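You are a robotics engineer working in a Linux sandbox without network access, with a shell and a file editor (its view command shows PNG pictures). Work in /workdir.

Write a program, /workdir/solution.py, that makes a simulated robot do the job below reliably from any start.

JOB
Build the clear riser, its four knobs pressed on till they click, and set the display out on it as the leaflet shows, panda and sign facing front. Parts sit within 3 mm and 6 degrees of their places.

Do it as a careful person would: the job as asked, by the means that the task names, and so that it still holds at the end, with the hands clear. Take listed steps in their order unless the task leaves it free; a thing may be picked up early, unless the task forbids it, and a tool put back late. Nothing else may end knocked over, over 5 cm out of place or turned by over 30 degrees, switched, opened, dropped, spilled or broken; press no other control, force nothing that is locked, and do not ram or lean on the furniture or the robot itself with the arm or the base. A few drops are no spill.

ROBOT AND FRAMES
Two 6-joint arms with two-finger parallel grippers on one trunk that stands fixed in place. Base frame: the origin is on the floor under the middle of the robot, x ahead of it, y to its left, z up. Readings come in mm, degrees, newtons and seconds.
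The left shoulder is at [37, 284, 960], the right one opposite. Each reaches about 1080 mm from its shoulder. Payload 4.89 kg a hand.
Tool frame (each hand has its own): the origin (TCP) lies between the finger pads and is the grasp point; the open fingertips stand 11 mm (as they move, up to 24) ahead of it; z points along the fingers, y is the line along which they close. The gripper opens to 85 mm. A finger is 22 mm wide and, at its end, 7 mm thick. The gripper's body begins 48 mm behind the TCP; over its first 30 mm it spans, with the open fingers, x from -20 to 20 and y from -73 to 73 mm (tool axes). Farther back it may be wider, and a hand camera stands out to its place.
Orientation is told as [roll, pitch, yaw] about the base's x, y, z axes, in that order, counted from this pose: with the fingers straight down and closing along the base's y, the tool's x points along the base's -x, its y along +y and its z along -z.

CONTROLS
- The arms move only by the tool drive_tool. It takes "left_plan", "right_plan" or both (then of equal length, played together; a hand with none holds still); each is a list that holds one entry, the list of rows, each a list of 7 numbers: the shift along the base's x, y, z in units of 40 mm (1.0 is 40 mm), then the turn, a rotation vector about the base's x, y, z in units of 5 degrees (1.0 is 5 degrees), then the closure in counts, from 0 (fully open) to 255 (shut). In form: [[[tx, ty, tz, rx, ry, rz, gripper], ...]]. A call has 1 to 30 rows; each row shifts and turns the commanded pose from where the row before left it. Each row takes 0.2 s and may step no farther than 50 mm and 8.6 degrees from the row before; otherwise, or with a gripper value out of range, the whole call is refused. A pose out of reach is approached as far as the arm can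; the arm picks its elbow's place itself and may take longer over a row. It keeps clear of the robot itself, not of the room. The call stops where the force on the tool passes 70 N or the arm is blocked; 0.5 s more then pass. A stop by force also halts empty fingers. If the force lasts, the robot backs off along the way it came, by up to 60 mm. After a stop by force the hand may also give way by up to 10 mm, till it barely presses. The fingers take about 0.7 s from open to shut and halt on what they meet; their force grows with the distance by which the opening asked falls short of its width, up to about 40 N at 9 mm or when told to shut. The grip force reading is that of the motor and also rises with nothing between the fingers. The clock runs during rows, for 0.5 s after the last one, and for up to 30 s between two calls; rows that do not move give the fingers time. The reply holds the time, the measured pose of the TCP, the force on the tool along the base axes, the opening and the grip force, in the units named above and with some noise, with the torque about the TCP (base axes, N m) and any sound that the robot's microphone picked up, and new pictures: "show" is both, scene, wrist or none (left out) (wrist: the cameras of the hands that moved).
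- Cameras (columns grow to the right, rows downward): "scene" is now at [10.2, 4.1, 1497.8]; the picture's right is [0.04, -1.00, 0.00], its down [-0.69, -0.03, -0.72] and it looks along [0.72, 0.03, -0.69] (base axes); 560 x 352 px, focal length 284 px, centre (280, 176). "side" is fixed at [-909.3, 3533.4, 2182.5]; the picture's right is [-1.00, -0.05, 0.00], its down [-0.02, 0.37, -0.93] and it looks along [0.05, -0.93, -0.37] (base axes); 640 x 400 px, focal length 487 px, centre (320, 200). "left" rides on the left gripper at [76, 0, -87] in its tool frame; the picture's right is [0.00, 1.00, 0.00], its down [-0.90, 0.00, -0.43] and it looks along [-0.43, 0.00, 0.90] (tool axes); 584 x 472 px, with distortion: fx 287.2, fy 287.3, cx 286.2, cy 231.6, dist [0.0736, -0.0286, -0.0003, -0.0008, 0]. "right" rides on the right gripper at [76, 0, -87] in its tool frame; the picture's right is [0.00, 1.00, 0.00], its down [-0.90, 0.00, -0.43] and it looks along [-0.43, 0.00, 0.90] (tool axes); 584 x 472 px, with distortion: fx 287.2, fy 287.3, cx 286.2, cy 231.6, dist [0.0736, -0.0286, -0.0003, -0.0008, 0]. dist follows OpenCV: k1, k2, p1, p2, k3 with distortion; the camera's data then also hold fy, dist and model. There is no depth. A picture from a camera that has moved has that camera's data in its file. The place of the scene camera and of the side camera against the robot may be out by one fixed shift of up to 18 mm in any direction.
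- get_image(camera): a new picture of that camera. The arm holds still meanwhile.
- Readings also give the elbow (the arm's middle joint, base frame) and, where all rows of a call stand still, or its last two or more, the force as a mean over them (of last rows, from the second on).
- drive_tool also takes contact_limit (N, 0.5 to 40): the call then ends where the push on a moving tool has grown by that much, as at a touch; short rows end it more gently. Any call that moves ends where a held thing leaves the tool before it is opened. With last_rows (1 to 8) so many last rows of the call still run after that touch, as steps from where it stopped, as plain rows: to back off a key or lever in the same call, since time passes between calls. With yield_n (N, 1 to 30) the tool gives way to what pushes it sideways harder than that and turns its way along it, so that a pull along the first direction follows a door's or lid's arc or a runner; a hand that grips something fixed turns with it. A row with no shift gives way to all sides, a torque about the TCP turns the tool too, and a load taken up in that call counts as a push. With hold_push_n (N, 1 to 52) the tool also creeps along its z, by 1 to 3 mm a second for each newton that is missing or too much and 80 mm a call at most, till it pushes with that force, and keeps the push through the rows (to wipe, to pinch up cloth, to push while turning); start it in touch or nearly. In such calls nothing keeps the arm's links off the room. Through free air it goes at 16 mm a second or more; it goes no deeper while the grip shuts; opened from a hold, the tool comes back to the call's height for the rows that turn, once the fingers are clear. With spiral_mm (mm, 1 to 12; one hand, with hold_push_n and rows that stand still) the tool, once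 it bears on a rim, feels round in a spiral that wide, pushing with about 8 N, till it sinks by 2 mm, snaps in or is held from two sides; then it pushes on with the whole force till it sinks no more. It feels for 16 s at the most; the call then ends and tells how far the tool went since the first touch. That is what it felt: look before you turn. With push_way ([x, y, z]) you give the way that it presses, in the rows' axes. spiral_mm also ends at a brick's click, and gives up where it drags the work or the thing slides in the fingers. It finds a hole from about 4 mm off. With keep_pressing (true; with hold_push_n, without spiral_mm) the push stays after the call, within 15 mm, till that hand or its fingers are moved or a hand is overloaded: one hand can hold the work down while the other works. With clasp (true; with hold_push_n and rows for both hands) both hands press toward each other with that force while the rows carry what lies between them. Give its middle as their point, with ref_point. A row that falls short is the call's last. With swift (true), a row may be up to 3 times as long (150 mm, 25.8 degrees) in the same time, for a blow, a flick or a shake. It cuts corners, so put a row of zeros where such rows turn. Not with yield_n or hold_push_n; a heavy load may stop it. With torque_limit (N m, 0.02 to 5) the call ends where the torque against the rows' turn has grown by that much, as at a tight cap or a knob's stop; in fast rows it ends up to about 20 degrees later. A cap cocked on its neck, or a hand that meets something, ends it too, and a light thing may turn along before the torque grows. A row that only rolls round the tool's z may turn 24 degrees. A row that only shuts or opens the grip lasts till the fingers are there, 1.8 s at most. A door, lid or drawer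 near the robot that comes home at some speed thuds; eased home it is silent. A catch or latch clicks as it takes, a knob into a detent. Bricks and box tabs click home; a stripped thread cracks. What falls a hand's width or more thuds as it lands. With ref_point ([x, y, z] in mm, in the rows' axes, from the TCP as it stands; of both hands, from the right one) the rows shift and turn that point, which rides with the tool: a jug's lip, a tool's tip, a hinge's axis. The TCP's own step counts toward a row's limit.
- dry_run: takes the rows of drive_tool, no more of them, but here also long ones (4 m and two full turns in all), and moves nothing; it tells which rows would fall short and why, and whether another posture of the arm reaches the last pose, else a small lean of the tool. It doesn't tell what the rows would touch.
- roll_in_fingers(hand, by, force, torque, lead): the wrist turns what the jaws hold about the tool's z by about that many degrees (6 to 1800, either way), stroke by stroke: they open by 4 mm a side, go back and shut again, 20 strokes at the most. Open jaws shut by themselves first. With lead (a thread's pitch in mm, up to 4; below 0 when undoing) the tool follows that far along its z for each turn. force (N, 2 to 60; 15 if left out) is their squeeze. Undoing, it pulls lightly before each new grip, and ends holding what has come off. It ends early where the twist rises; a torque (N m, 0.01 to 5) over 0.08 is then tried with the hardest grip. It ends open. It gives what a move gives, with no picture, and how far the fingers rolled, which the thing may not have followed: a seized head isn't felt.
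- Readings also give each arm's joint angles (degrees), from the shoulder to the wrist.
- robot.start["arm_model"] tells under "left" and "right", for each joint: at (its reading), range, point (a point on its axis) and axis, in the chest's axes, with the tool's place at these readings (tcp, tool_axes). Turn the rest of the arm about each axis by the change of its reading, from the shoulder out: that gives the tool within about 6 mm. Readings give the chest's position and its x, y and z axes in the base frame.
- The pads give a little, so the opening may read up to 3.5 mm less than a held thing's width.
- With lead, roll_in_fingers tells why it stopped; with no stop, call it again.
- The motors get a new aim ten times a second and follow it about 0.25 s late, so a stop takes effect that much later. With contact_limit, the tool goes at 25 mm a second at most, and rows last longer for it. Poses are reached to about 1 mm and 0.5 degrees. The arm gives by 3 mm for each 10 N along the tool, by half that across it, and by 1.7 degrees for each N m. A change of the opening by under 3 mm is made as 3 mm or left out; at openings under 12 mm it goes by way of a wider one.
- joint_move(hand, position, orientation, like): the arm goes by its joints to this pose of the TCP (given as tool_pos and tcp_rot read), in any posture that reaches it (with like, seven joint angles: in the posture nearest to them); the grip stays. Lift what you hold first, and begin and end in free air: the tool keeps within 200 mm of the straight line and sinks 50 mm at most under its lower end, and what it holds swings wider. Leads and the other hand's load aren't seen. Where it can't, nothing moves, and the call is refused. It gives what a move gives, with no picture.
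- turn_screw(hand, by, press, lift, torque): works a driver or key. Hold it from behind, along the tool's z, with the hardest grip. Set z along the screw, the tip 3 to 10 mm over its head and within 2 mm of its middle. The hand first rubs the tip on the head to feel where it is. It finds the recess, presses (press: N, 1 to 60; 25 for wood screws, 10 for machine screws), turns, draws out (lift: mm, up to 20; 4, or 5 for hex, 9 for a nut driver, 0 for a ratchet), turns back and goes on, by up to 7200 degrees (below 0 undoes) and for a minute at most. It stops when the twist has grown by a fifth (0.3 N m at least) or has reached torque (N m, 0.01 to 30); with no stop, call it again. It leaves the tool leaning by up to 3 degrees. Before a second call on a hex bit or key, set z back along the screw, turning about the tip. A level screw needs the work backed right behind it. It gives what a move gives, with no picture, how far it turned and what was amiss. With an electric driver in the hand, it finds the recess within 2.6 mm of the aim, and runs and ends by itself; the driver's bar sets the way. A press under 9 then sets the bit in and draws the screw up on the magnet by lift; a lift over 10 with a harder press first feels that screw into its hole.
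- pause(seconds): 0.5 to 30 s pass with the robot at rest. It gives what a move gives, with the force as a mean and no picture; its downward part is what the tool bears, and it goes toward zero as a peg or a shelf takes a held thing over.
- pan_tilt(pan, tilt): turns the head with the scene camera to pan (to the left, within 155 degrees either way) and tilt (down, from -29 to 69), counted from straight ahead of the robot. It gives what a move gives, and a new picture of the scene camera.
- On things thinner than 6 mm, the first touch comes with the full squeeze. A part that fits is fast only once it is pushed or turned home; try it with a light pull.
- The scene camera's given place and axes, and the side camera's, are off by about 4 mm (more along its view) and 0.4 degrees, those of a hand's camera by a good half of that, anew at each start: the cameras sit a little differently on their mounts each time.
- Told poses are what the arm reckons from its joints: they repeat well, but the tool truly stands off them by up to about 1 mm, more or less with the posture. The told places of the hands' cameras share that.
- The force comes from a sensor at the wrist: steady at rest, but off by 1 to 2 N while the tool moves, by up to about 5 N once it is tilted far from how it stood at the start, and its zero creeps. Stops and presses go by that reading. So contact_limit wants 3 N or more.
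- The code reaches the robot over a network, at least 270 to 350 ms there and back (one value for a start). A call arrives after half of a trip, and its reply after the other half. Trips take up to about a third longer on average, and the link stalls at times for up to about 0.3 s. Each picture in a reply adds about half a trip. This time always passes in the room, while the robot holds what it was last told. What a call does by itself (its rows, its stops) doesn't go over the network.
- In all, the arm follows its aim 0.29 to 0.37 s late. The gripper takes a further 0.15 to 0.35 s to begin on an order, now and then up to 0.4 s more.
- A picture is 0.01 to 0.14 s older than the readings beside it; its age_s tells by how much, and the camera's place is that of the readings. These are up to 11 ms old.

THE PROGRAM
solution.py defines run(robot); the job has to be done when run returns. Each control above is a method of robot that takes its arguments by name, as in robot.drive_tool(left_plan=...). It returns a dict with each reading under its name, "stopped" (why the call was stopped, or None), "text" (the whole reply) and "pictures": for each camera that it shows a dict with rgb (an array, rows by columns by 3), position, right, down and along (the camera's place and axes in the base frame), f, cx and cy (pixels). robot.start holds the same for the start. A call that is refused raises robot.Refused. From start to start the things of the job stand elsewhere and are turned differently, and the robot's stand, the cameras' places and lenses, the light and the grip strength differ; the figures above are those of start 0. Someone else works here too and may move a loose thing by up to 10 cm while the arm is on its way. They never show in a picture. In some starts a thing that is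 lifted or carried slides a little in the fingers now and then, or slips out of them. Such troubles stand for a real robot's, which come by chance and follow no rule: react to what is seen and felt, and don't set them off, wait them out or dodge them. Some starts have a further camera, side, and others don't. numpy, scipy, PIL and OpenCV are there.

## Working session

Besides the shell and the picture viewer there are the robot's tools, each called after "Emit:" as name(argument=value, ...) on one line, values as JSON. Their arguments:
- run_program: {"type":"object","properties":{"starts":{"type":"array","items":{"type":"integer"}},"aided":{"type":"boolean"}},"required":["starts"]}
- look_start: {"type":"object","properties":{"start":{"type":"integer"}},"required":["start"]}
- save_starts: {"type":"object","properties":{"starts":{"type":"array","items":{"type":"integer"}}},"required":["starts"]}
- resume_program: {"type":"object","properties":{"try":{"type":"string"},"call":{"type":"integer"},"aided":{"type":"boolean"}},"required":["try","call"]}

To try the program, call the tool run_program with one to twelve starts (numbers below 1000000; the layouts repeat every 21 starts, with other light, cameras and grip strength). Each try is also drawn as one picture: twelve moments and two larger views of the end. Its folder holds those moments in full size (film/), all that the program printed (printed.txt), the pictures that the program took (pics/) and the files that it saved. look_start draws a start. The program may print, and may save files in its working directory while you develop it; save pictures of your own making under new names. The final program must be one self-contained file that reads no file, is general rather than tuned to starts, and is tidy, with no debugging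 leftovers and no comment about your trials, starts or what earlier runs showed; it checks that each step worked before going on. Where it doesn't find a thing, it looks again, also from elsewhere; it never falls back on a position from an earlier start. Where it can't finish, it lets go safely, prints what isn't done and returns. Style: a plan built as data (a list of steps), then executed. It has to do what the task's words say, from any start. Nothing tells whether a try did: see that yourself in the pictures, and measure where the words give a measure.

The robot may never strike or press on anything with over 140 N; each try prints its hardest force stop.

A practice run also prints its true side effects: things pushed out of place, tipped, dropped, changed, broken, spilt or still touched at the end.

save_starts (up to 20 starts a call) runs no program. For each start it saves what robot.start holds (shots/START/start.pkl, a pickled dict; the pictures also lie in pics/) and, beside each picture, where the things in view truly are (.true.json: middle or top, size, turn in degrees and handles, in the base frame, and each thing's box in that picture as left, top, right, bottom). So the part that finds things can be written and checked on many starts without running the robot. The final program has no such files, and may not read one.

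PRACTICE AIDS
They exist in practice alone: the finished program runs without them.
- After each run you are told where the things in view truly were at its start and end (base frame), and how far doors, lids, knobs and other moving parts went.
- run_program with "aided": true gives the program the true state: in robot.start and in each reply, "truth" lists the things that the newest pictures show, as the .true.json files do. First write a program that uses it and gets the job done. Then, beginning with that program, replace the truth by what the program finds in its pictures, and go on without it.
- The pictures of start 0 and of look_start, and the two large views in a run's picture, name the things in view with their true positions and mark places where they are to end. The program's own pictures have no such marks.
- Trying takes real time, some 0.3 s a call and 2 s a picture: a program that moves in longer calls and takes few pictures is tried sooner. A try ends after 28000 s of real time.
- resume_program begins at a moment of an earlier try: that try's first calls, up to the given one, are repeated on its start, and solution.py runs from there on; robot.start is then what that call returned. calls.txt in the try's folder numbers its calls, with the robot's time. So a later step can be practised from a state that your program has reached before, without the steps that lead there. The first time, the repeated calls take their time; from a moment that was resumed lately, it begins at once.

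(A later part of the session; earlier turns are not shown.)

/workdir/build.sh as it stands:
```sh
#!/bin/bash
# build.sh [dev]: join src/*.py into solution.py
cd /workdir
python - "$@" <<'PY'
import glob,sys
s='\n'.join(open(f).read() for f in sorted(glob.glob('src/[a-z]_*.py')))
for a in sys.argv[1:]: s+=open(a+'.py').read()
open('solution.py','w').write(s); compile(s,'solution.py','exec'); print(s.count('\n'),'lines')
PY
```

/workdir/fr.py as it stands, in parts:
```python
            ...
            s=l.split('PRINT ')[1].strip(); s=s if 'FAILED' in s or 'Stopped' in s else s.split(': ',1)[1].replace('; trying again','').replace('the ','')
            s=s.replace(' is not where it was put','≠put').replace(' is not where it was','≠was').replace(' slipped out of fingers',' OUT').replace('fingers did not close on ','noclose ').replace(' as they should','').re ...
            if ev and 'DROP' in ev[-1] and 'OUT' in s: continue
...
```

View /workdir/v/a.png

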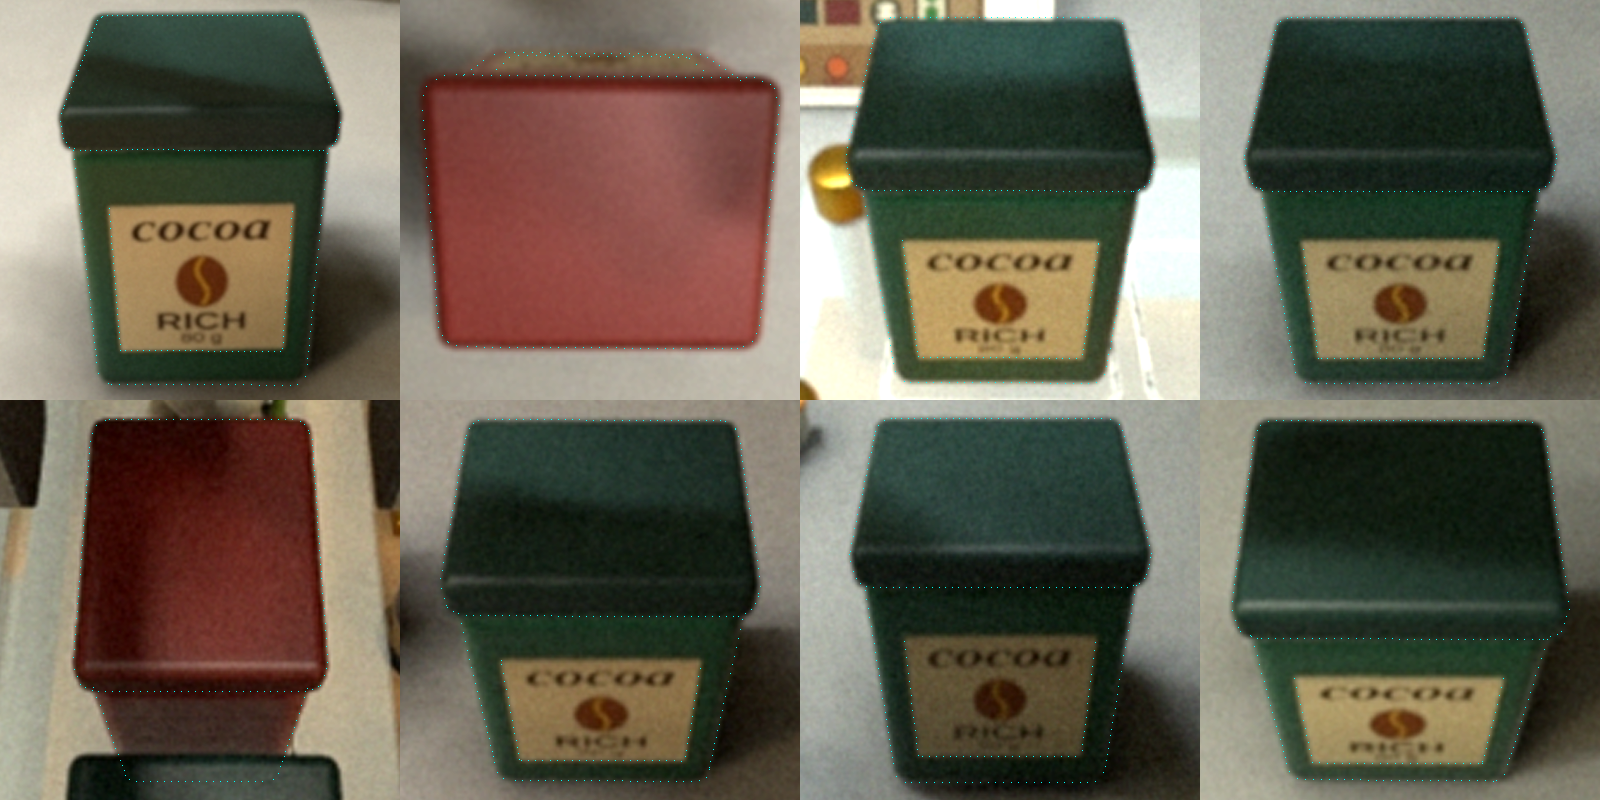

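```bash
cd /workdir && awk '/STEP measure the plinth/,/STEP stand post 2/' runs/024_start54/log.txt | cut -c1-230 | head -90
```

```text
 155.8 STEP measure the plinth call 67
 183.7   #68 l 7 d [26.3 89.6 35.8] g 125  -> [770.2, 128.7, 911.6] F [-0.7, 0.1, 0.3] w 43.2 0.0 
 183.7   look p027_look_at_ends_l 
 187.1   #70 l 9 d [   0.9 -219.5    0.3] g 125  -> [770.0, -90.4, 911.8] F [0.0, 0.2, 0.7] w 43.2 0.0 
 187.1   look p028_look_at_ends_l 
 187.1   confirm plinth True n 760 share 0.85 like 0.69 [803.9  19.1 740. ] -89.5 err [-1.2 -0.9  0. ] yaw -0.5 tilt 0.0/0
 187.1 STEP stand post 1 in the plinth call 71
 187.1   plan post upright [910.7 318.8 745. ] -> [875.9 182.7 747. ] L c0.3 w15 o30 | lean 0 roll 46 spare 64 | lean 0 roll 38 spare 71 0.6s
 193.3   #72 l 17 d [140.7 409.2  -4.8] g 165  -> [910.9, 318.5, 907.0] F [0.2, -0.1, 0.0] w 29.9 0.0 
 193.3   look p029_take_l 
 193.3   confirm rack True n 303 share 0.78 like 0.87 [944.4 382.7 740. ] 62.9 no truth
 195.4   #74 l 2 d [0.7 0.1 0. ] g 165  -> [912.2, 318.5, 907.3] F [0.1, 0.5, -0.5] w 29.9 0.0 
 200.2   #75 l 19 d [ -0.6   0.1 -87.8] g 165 {'contact_limit': 6} -> [912.4, 318.4, 819.3] F [-0.4, 0.4, -0.5] w 29.9 0.0 
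 202.3   #76 l 4 d [0. 0. 0.] g 246  -> [912.3, 318.5, 819.4] F [-0.7, 0.6, -0.2] w 14.8 35.0 
 206.7   #77 l 16 d [ -36.  -135.6   67. ] g 246  -> [876.3, 182.3, 885.8] F [1.2, 0.9, 0.0] w 7.5 30.2 
 206.7   look p030_set_down_l held err [-3.  -1.9 51. ] yaw 0.0 tilt 0.2/2
 206.7   confirm plinth True n 69 share 0.66 like 1.00 [803.8  19.  740. ] -89.5 err [-1.3 -1.   0. ] yaw -0.5 tilt 0.0/0
 208.6   #79 l 2 d [-0.2  0.6  0. ] g 246  -> [875.5, 183.4, 885.8] F [-0.8, 0.1, -0.4] w 7.5 29.3 
 210.0   #80 l 25 d [  0.6  -0.5 -66.4] g 246 {'contact_limit': 4} -> [875.6, 183.3, 885.5] F [0.5, 0.2, 0.5] w 7.5 29.3 stopped in row 3: TOUCH
 211.9   #81 l 5 d [0. 0. 0.] g 246 {'hold_push_n': 8} -> [875.9, 183.1, 885.5] F [-0.2, 0.4, 7.5] w 7.5 29.5 
 213.3   #82 l 2 d [0.  0.  1.4] g 246  -> [876.0, 183.1, 885.5] F [-0.1, 0.6, 5.7] w 7.5 30.1 
 214.7   #83 l 2 d [0.  0.  0.9] g 246  -> [876.1, 183.0, 885.5] F [0.0, 0.4, 4.4] w 7.5 29.5 
 216.1   #84 l 2 d [ 0.  0. 19.] g 246  -> [876.0, 183.4, 902.8] F [0.5, 0.6, -0.9] w 7.5 29.2 
 217.4   #85 l 2 d [-2.9  4.7  0. ] g 246  -> [873.1, 187.8, 902.6] F [0.0, 0.8, -1.2] w 7.5 29.2 
 219.5   #86 l 30 d [ -0.    0.3 -59.9] g 246 {'contact_limit': 4} -> [872.9, 188.0, 885.4] F [-0.2, -0.3, 1.1] w 7.5 29.8 stopped in row 6: TOUCH
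 220.8   #87 l 2 d [0. 0. 6.] g 246  -> [873.0, 188.3, 891.3] F [0.2, 0.3, -0.1] w 7.5 29.4 
 222.2   #88 l 2 d [ 3.1 -5.4  0. ] g 246  -> [876.3, 183.1, 891.0] F [-0.6, 0.3, -0.1] w 7.5 29.9 
 224.8   #89 l 15 d [ -0.2  -0.2 -20.6] g 246 {'contact_limit': 4} -> [875.9, 183.0, 885.6] F [0.1, -0.1, -0.1] w 7.5 29.5 stopped in row 9: TOUCH
 226.8   #90 l 5 d [0. 0. 0.] g 246 {'hold_push_n': 8} -> [876.7, 182.9, 885.1] F [-1.0, 0.8, 7.5] w 7.5 29.2 
 228.2   #91 l 2 d [0.  0.  1.4] g 246  -> [875.9, 182.9, 885.1] F [0.0, 0.7, 4.6] w 7.5 30.1 
 245.3   #92 l 5 d [0. 0. 0.] g 246 {'hold_push_n': 10, 'spiral_mm': 5} -> [871.8, 185.1, 882.6] F [0.0, -1.4, 6.3] w 8.1 29.7 the left tool went since the first touch: [-4.0, 2.4, -2.5]
 246.7   #93 l 2 d [0.  0.  1.1] g 246  -> [871.3, 185.4, 882.5] F [0.4, -1.4, 4.6] w 8.1 29.7 
 246.7 PRINT stand post 1 in the plinth: the post does not go down into its place; trying again
 248.7   #94 l 5 d [ 4.8 -2.5 20.9] g 246  -> [875.4, 183.7, 900.1] F [0.0, 0.6, -0.5] w 7.5 29.7 
 248.7   look p031_set_down_l held err [-2.5 -1.  -2.6] yaw -0.0 tilt 0.6/2
 248.7   confirm plinth True n 73 share 0.74 like 0.97 [803.8  19.1 740. ] -89.5 err [-1.3 -0.9  0. ] yaw -0.5 tilt 0.0/0
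 250.7   #96 l 2 d [ 0.8 -0.7  0. ] g 246  -> [876.4, 182.6, 900.1] F [0.2, 0.3, -0.9] w 7.5 29.6 
 254.1   #97 l 18 d [ -0.2   0.4 -29.7] g 246 {'contact_limit': 4} -> [876.8, 182.6, 883.1] F [-0.5, -0.1, 0.9] w 7.5 29.3 stopped in row 13: TOUCH
 256.1   #98 l 5 d [0. 0. 0.] g 246 {'hold_push_n': 8} -> [877.1, 183.1, 883.1] F [-0.9, -0.1, 7.5] w 7.5 29.4 
 257.4   #99 l 2 d [0.  0.  1.4] g 246  -> [877.3, 183.0, 883.1] F [-1.0, 0.1, 5.3] w 7.5 29.8 
 258.8   #100 l 2 d [0.  0.  0.8] g 246  -> [877.2, 183.0, 883.1] F [-0.7, 0.2, 3.3] w 7.5 29.5 
 260.2   #101 l 2 d [ 0.  0. 19.] g 246  -> [876.6, 183.3, 899.8] F [0.5, -0.6, -0.7] w 7.5 29.7 
 261.6   #102 l 2 d [-3.5  4.8  0. ] g 246  -> [873.5, 188.1, 899.8] F [0.1, 0.3, 0.0] w 7.5 28.8 
 264.9   #103 l 12 d [ -0.4   0.  -16.4] g 246 {'contact_limit': 4} -> [872.8, 188.2, 883.1] F [0.0, 0.3, 1.5] w 7.5 29.8 
 266.3   #104 l 2 d [0. 0. 6.] g 246  -> [873.0, 188.1, 889.3] F [-0.1, 0.5, 0.3] w 7.5 29.7 
 267.7   #105 l 2 d [ 3.2 -5.1  0. ] g 246  -> [875.9, 182.8, 888.9] F [-0.8, 0.5, 0.0] w 7.5 29.3 
 270.3   #106 l 14 d [  0.3   0.2 -18.5] g 246 {'contact_limit': 4} -> [876.3, 182.7, 883.1] F [0.3, 0.8, 1.3] w 7.5 29.3 stopped in row 9: TOUCH
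 272.2   #107 l 5 d [0. 0. 0.] g 246 {'hold_push_n': 8} -> [876.4, 182.5, 883.1] F [-0.4, 0.5, 7.5] w 7.5 29.5 
 273.6   #108 l 2 d [0.  0.  1.4] g 246  -> [876.5, 182.5, 883.1] F [-0.1, 0.7, 4.6] w 7.5 29.8 
 290.8   #109 l 5 d [0. 0. 0.] g 246 {'hold_push_n': 10, 'spiral_mm': 5} -> [871.4, 185.5, 877.5] F [0.3, -2.2, -0.4] w 8.1 29.8 the left tool went since the first touch: [-5.2, 2.7, -5.4]
 290.8 PRINT stand post 1 in the plinth: the post does not go down into its place; trying again
 294.7   #110 l 14 d [ 40.5 133.4  23.9] g 246  -> [912.1, 319.6, 901.8] F [0.2, 0.5, 0.2] w 7.5 29.6 
 294.7   look p032_set_down_l held err [-1.4 -1.3 -1.9] yaw -0.0 tilt 0.4/1
 294.7   confirm rack True n 93 share 0.90 like 0.88 [944.3 382.9 740. ] 62.8 no truth
 296.7   #112 l 2 d [-0.4 -0.4  0. ] g 246  -> [911.0, 318.4, 901.8] F [0.4, 0.4, 0.3] w 7.5 29.9 
 300.2   #113 l 19 d [  0.7   0.8 -33.4] g 246 {'contact_limit': 4} -> [911.9, 319.2, 881.7] F [-0.3, -0.2, 1.8] w 7.5 29.7 stopped in row 14: TOUCH
 302.2   #114 l 5 d [0. 0. 0.] g 246 {'hold_push_n': 8} -> [912.0, 319.0, 881.7] F [-0.6, -0.2, 7.6] w 7.5 29.4 
 303.6   #115 l 2 d [0.  0.  1.4] g 246  -> [912.1, 319.0, 881.7] F [-0.2, -0.3, 4.4] w 7.5 29.9 
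 304.9   #116 l 2 d [ 0.  0. 19.] g 246  -> [912.0, 319.4, 898.2] F [-0.3, 0.3, -0.6] w 7.5 29.6 
 306.3   #117 l 2 d [-4.8  3.8  0. ] g 246  -> [906.8, 323.3, 897.7] F [0.1, 0.2, -0.5] w 7.5 29.9 
 309.8   #118 l 13 d [  0.4  -0.1 -16.3] g 246 {'contact_limit': 4} -> [907.9, 323.3, 881.9] F [-0.7, 0.6, 0.3] w 7.5 29.7 
 311.2   #119 l 2 d [0. 0. 6.] g 246  -> [907.7, 323.3, 887.8] F [0.2, 0.4, -0.8] w 7.5 29.3 
 312.6   #120 l 2 d [ 4.  -4.1  0. ] g 246  -> [911.8, 319.5, 887.9] F [-0.3, -0.1, 0.2] w 7.5 30.3 
 316.3   #121 l 14 d [ -0.1  -0.3 -19.5] g 246 {'contact_limit': 4} -> [911.8, 319.6, 868.9] F [0.3, 0.4, 0.2] w 7.5 29.3 
 318.5   #122 l 4 d [0. 0. 0.] g 211  -> [911.9, 319.3, 867.8] F [0.0, 0.6, 0.2] w 14.8 0.0 
 320.4   #123 l 4 d [ 0.  0. 40.] g 211  -> [911.8, 318.5, 907.9] F [0.2, 0.6, -0.1] w 14.8 0.1 
 320.4   look p033_check_l 
 320.4   confirm rack True n 225 share 0.87 like 0.91 [944.5 383.4 740. ] 62.9 no truth
 320.4   confirm post True n 73 share 0.88 like 0.00 [911.9 319.5 745. ] 62.9 err [-1.1 -1.5  0.6] yaw -0.0 tilt 0.0/0
 320.4   plan post upright [911.7 319.3 745. ] -> [875.8 182.8 747. ] L c0.3 w15 o30 | lean 0 roll 46 spare 63 | lean 0 roll 38 spare 71 0.4s
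 324.2   #125 l 6 d [-0.1  0.8 -0.1] g 165  -> [911.4, 319.7, 907.9] F [1.1, 0.2, -0.1] w 29.6 0.1 
 324.2   look p034_take_l 
 324.2   confirm rack True n 290 share 0.76 like 0.92 [944.4 383.  740. ] 62.9 no truth
 326.2   #127 l 2 d [ 0.2 -0.8  0. ] g 165  -> [911.4, 319.7, 907.9] F [0.9, -0.1, 0.0] w 29.6 0.1 
 330.9   #128 l 19 d [  0.2  -0.8 -88.4] g 165 {'contact_limit': 6} -> [911.6, 318.9, 820.1] F [0.4, 0.7, -0.1] w 29.6 0.1 
 333.3   #129 l 4 d [0. 0. 0.] g 246  -> [911.6, 318.9, 820.2] F [0.6, 0.7, -0.1] w 14.8 34.4 
 337.6   #130 l 16 d [ -35.8 -136.1   67. ] g 246  -> [875.4, 182.9, 886.7] F [0.2, 0.2, -0.6] w 14.8 34.4 
 337.6   look p035_set_down_l held err [-1.7 -1.  44.2] yaw 0.0 tilt 0.3/1
 337.6   confirm plinth True n 69 share 0.66 like 1.00 [803.7  19.1 740. ] -89.5 err [-1.4 -0.9  0. ] yaw -0.5 tilt 0.0/0
 339.6   #132 l 2 d [ 0.4 -0.2  0. ] g 246  -> [875.8, 183.2, 887.3] F [-0.6, -0.3, -0.2] w 14.8 34.5 
 341.2   #133 l 25 d [ -0.   -0.5 -67.1] g 246 {'contact_limit': 4} -> [876.1, 182.4, 879.4] F [0.5, 0.0, 0.6] w 14.8 34.4 stopped in row 4: TOUCH
 343.2   #134 l 5 d [0. 0. 0.] g 246 {'hold_push_n': 8} -> [875.9, 182.4, 879.4] F [1.1, 0.1, 8.0] w 14.8 34.9 
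 344.6   #135 l 2 d [0.  0.  1.5] g 246  -> [875.9, 182.4, 879.4] F [0.5, -0.1, 5.3] w 14.8 34.4 
 345.9   #136 l 2 d [0.  0.  0.8] g 246  -> [875.9, 182.4, 879.4] F [0.9, 0.1, 3.3] w 14.8 35.0 
 347.3   #137 l 2 d [ 0.  0. 19.] g 246  -> [875.8, 182.3, 895.6] F [0.6, -0.2, -1.1] w 14.8 34.7 
 348.6   #138 l 2 d [-3.1  5.6  0. ] g 246  -> [872.6, 188.5, 895.4] F [0.1, 0.5, -0.7] w 14.8 34.6 
 351.1   #139 l 30 d [  0.1  -0.6 -53.4] g 246 {'contact_limit': 4} -> [872.8, 187.7, 879.3] F [0.4, 0.5, 0.1] w 14.8 34.8 stopped in row 8: TOUCH
 352.5   #140 l 2 d [0. 0. 6.] g 246  -> [872.7, 187.7, 885.2] F [0.5, 0.1, -0.7] w 14.8 34.7 
 353.8   #141 l 2 d [ 3.1 -5.   0. ] g 246  -> [875.6, 182.6, 885.0] F [-0.2, -0.4, -0.7] w 14.8 34.8 
 356.3   #142 l 15 d [  0.2   0.1 -20.7] g 246 {'contact_limit': 4} -> [875.8, 182.4, 879.3] F [0.3, 0.0, 0.9] w 14.8 34.4 stopped in row 8: TOUCH
```

```bash
cd /workdir && awk '/STEP measure the plinth/,/STEP stand post 2/' runs/024_start54/log.txt | cut -c1-200 | tail -n +91 | grep -v "confirm\|l 2 d" | head -40; grep -h "held err" runs/024_start54/log.txt | cut -c1-100; cat runs/024_start54/calls.txt | sed -n 76,80p | cut -c1-600
```

```text
 358.3   #143 l 5 d [0. 0. 0.] g 246 {'hold_push_n': 8} -> [875.8, 182.4, 879.3] F [0.0, 0.4, 7.2] w 14.8 34.1 
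 378.4   #146 l 5 d [0. 0. 0.] g 246 {'hold_push_n': 10, 'spiral_mm': 5} -> [871.5, 184.9, 879.7] F [0.2, -2.0, 8.1] w 14.3 33.2 the left tool went since the first touch: [-4.3, 2.4, 0.3]
 382.6 PRINT stand post 1 in the plinth: the post does not go down into its place; trying again
 384.6   #150 l 5 d [ 5.  -3.3 23.2] g 246  -> [875.2, 182.6, 900.6] F [0.4, -0.1, -0.1] w 14.3 32.6 
 384.6   look p036_set_down_l held err [-3.9  0.7  0.9] yaw 0.0 tilt 0.1/4
 389.9   #153 l 19 d [ -0.4   0.2 -36.5] g 246 {'contact_limit': 4} -> [876.1, 183.9, 880.0] F [-0.3, 0.5, 0.0] w 14.3 32.2 stopped in row 12: TOUCH
 391.8   #154 l 5 d [0. 0. 0.] g 246 {'hold_push_n': 8} -> [876.9, 183.1, 879.9] F [-1.6, 0.0, 7.4] w 14.3 32.3 
 401.2   #159 l 14 d [ -0.2  -0.7 -19.5] g 246 {'contact_limit': 4} -> [872.8, 188.0, 879.9] F [-0.7, -0.2, 0.8] w 14.3 33.0 stopped in row 14: TOUCH
 406.5   #162 l 16 d [ -0.2   0.  -21. ] g 246 {'contact_limit': 4} -> [876.1, 182.7, 879.9] F [0.4, 0.0, 0.4] w 14.3 33.5 stopped in row 8: TOUCH
 408.5   #163 l 5 d [0. 0. 0.] g 246 {'hold_push_n': 8} -> [876.4, 182.7, 879.9] F [-0.3, -0.4, 7.4] w 14.3 32.9 
 418.6   #165 l 5 d [0. 0. 0.] g 246 {'hold_push_n': 10, 'spiral_mm': 5} -> [873.8, 185.8, 868.5] F [-0.2, 0.8, 0.3] w 7.5 28.8 the left tool went since the first touch: [-2.7, 3.0, -11.3] | stopped i
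 420.9   #166 l 4 d [0. 0. 0.] g 211  -> [873.8, 185.8, 868.5] F [-0.1, -0.2, 0.0] w 14.8 0.1 
 422.8   #167 l 4 d [ 0.   0.  41.6] g 211  -> [873.9, 186.0, 909.9] F [0.2, 0.3, -0.3] w 14.8 0.1 
 422.8   look p037_check_l 
 422.8 STEP stand post 2 in the plinth call 168
 206.7   look p030_set_down_l held err [-3.  -1.9 51. ] yaw 0.0 tilt 0.2/2
 248.7   look p031_set_down_l held err [-2.5 -1.  -2.6] yaw -0.0 tilt 0.6/2
 294.7   look p032_set_down_l held err [-1.4 -1.3 -1.9] yaw -0.0 tilt 0.4/1
 337.6   look p035_set_down_l held err [-1.7 -1.  44.2] yaw 0.0 tilt 0.3/1
 384.6   look p036_set_down_l held err [-3.9  0.7  0.9] yaw 0.0 tilt 0.1/4
 446.9   look p039_set_down_l held err [-0.6 -0.1  0.1] yaw 0.0 tilt 0.2/1
 481.5   look p042_set_down_l held err [-1.1 -1.2  0.9] yaw -0.0 tilt 0.1/0
 520.1   look p045_set_down_l held err [-0.3 -0.4 -0.2] yaw 0.0 tilt 0.3/1
 573.6   look p048_set_down_r held err [ 0.4  1.2 -0. ] yaw -0.3 tilt 0.2/1
 642.4   look p051_set_down_l held err [-1.5 -0.3  0.3] yaw 0.0 tilt 0.3/0
 676.5   look p054_set_down_l held err [-1.5  0.1 -0.3] yaw -0.0 tilt 0.0/0
 712.1   look p057_set_down_l held err [-1.2 -1.3 -0.7] yaw 0.0 tilt 0.1/0
 754.3   look p062_set_down_l held err [ 0.1 -0.8  0.2] yaw 0.4 tilt 0.1/0
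1058.6   look p084_set_down_r held err [-0.5  0.4  0.3] yaw 0.5 tilt 0.2/0
1094.3   look p087_set_down_r held err [ 0.2 -0.4  0.7] yaw -0.8 tilt 0.1/0
1129.2   look p090_set_down_r held err [ 0.1  0.2 -0. ] yaw 0.2 tilt 0.2/0
76 202.3 s drive_tool
77 206.7 s drive_tool
78 207.0 s get_image
79 208.6 s drive_tool
80 210.0 s drive_tool
```

```bash
cd /workdir && cat fr.py | head -40; for r in 010 011 012 013 014 015 016 017 018 019 020 021 022 023 024; do for d in runs/${r}_start*; do [ -f $d/log.txt ] || continue; if grep -qi "fumble" $d/solution.py; then h=H; else h=-; fi; echo "$d $h $(grep -c 'set_down_' $d/log.txt) $(grep -o 'the [a-z ]* slipped out' $d/log.txt | sed 's/the //;s/ slipped out//' | tr '\n' ',') $(grep -o 'PRINT Stopped: [^.]*' $d/log.txt | cut -c16-70)"; done; done | grep -v " H " | cut -c6-
```

```text
"""fr.py RUN: compact story of each fumble or slip"""
import sys,glob,re
for d in sorted(glob.glob(f'/workdir/runs/{sys.argv[1]}_start*')):
    if sys.argv[2:] and d.split('start')[1] not in sys.argv[2:]: continue
    print('==',d.split('/')[-1]); ev=None
    def flush():
        if ev:
            o=[]; 
            for e in ev:
                if o and o[-1][0]==e: o[-1][1]+=1
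                else: o.append([e,1])
            o=[e+(f'x{n}' if n>1 else '') for e,n in o]; print(' ',' '.join(o if len(o)<16 else o[:9]+['…%d…'%(len(o)-13)]+o[-4:]))
    for l in open(d+'/log.txt'):
        t=l[:7].strip()
        if 'STEP' in l or ' END ' in l: flush(); ev=None
        if 'GRADE' in l or ' END ' in l or 'Error' in l: print(' ',l[7:].strip().replace('PRINT ','')[:260]); continue
        m=re.search(r'FUMBLE (.*) row',l)
        if m: ev=(ev or [])+[f'{t[:-2]} DROP {m[1]}']; skip=True; continue
        if 'PRINT' in l and 'riser is built' not in l:
            s=l.split('PRINT ')[1].strip(); s=s if 'FAILED' in s or 'Stopped' in s else s.split(': ',1)[1].replace('; trying again','').replace('the ','')
            s=s.replace(' is not where it was put','≠put').replace(' is not where it was','≠was').replace(' slipped out of fingers',' OUT').replace('fingers did not close on ','noclose ').replace(' as they should','').replace('fingers met something above ','met ')
            if ev and 'DROP' in ev[-1] and 'OUT' in s: continue
            ev=(ev or [t[:-2]])+['!'+s[:90]]
        m=re.search(r'identify (.*?) (True|False) ([a-z][a-z 0-9]*?) \[(.*?)\].*?(err \[(.*?)\].*tilt [\d.]+/(\w+)|no truth)',l)
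        if m and ev:
            e=max(abs(float(x)) for x in m[6].split()) if m[6] else 99; z=float(m[4].split()[2])
            ev.append('id-no' if m[2]=='False' else f'id({m[3][:9].replace(" ","")}/{m[7]}'+(f' e{e:.0f}' if e>2.5 else '')+')')
        m=re.search(r' plan .*-> \[(.*?)\] ([LR] c[\d.]+)',l)
        if m and ev and not ev[-1].startswith('mv'): ev.append('mv')
    flush()
010_start0 - 24  too many attempts
010_start1 - 16  too many attempts
010_start4 - 9 post, no way to take the post
011_start0 - 23  too many attempts
011_start1 - 18 knob,knob, too many attempts
011_start4 - 22 knob, too many attempts
012_start0 - 0 knob, 
013_start0 - 20  
013_start3 - 18 yellow tin, too many attempts
013_start5 - 29 knob, too many attempts
013_start7 - 0  too many attempts
015_start0 - 22  the panda is nowhere to be seen
015_start1 - 27 sign, there is no way to take the truffle
015_start13 - 15  the plinth is nowhere to be seen
015_start16 - 8  there is no way to take the deck
015_start2 - 22  there is no way to take the truffle
015_start3 - 13 green tub, there is no way to take the green tub
016_start1 - 0  
016_start13 - 0  
016_start2 - 0  
016_start3 - 0  
017_start1 - 37 yellow tin,knob,knob, too many attempts
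017_start14 - 22  
017_start16 - 21  the dish is nowhere to be seen
017_start18 - 7 blue tin, too many attempts
017_start2 - 18  too many attempts
017_start21 - 12 knob, the knob is nowhere to be seen
017_start4 - 4 sign, there is no way to take the sign
017_start9 - 19  the truffle is nowhere to be seen
018_start0 - 0  
019_start0 - 0  
020_start0 - 0  
022_start0 - 3 post, 
022_start10 - 2  
022_start2 - 3  
022_start6 - 3  
022_start7 - 1 post, 
022_start9 - 3  
024_start45 - 21 yellow tin,green tub, 
024_start47 - 0  
024_start48 - 21  
024_start49 - 0  
024_start50 - 0  
024_start52 - 0  there is no room to slide the deck
024_start53 - 20  
024_start54 - 20 panda, the panda is nowhere to be seen
024_start55 - 21 plinth, 
024_start57 - 23 post,knob, 
024_start59 - 3 post, there is no way to get at the post
024_start61 - 20 knob, 
```

```bash
cd /workdir && ./build.sh dev && cp -r src src_025
```

```text
2112 lines
```

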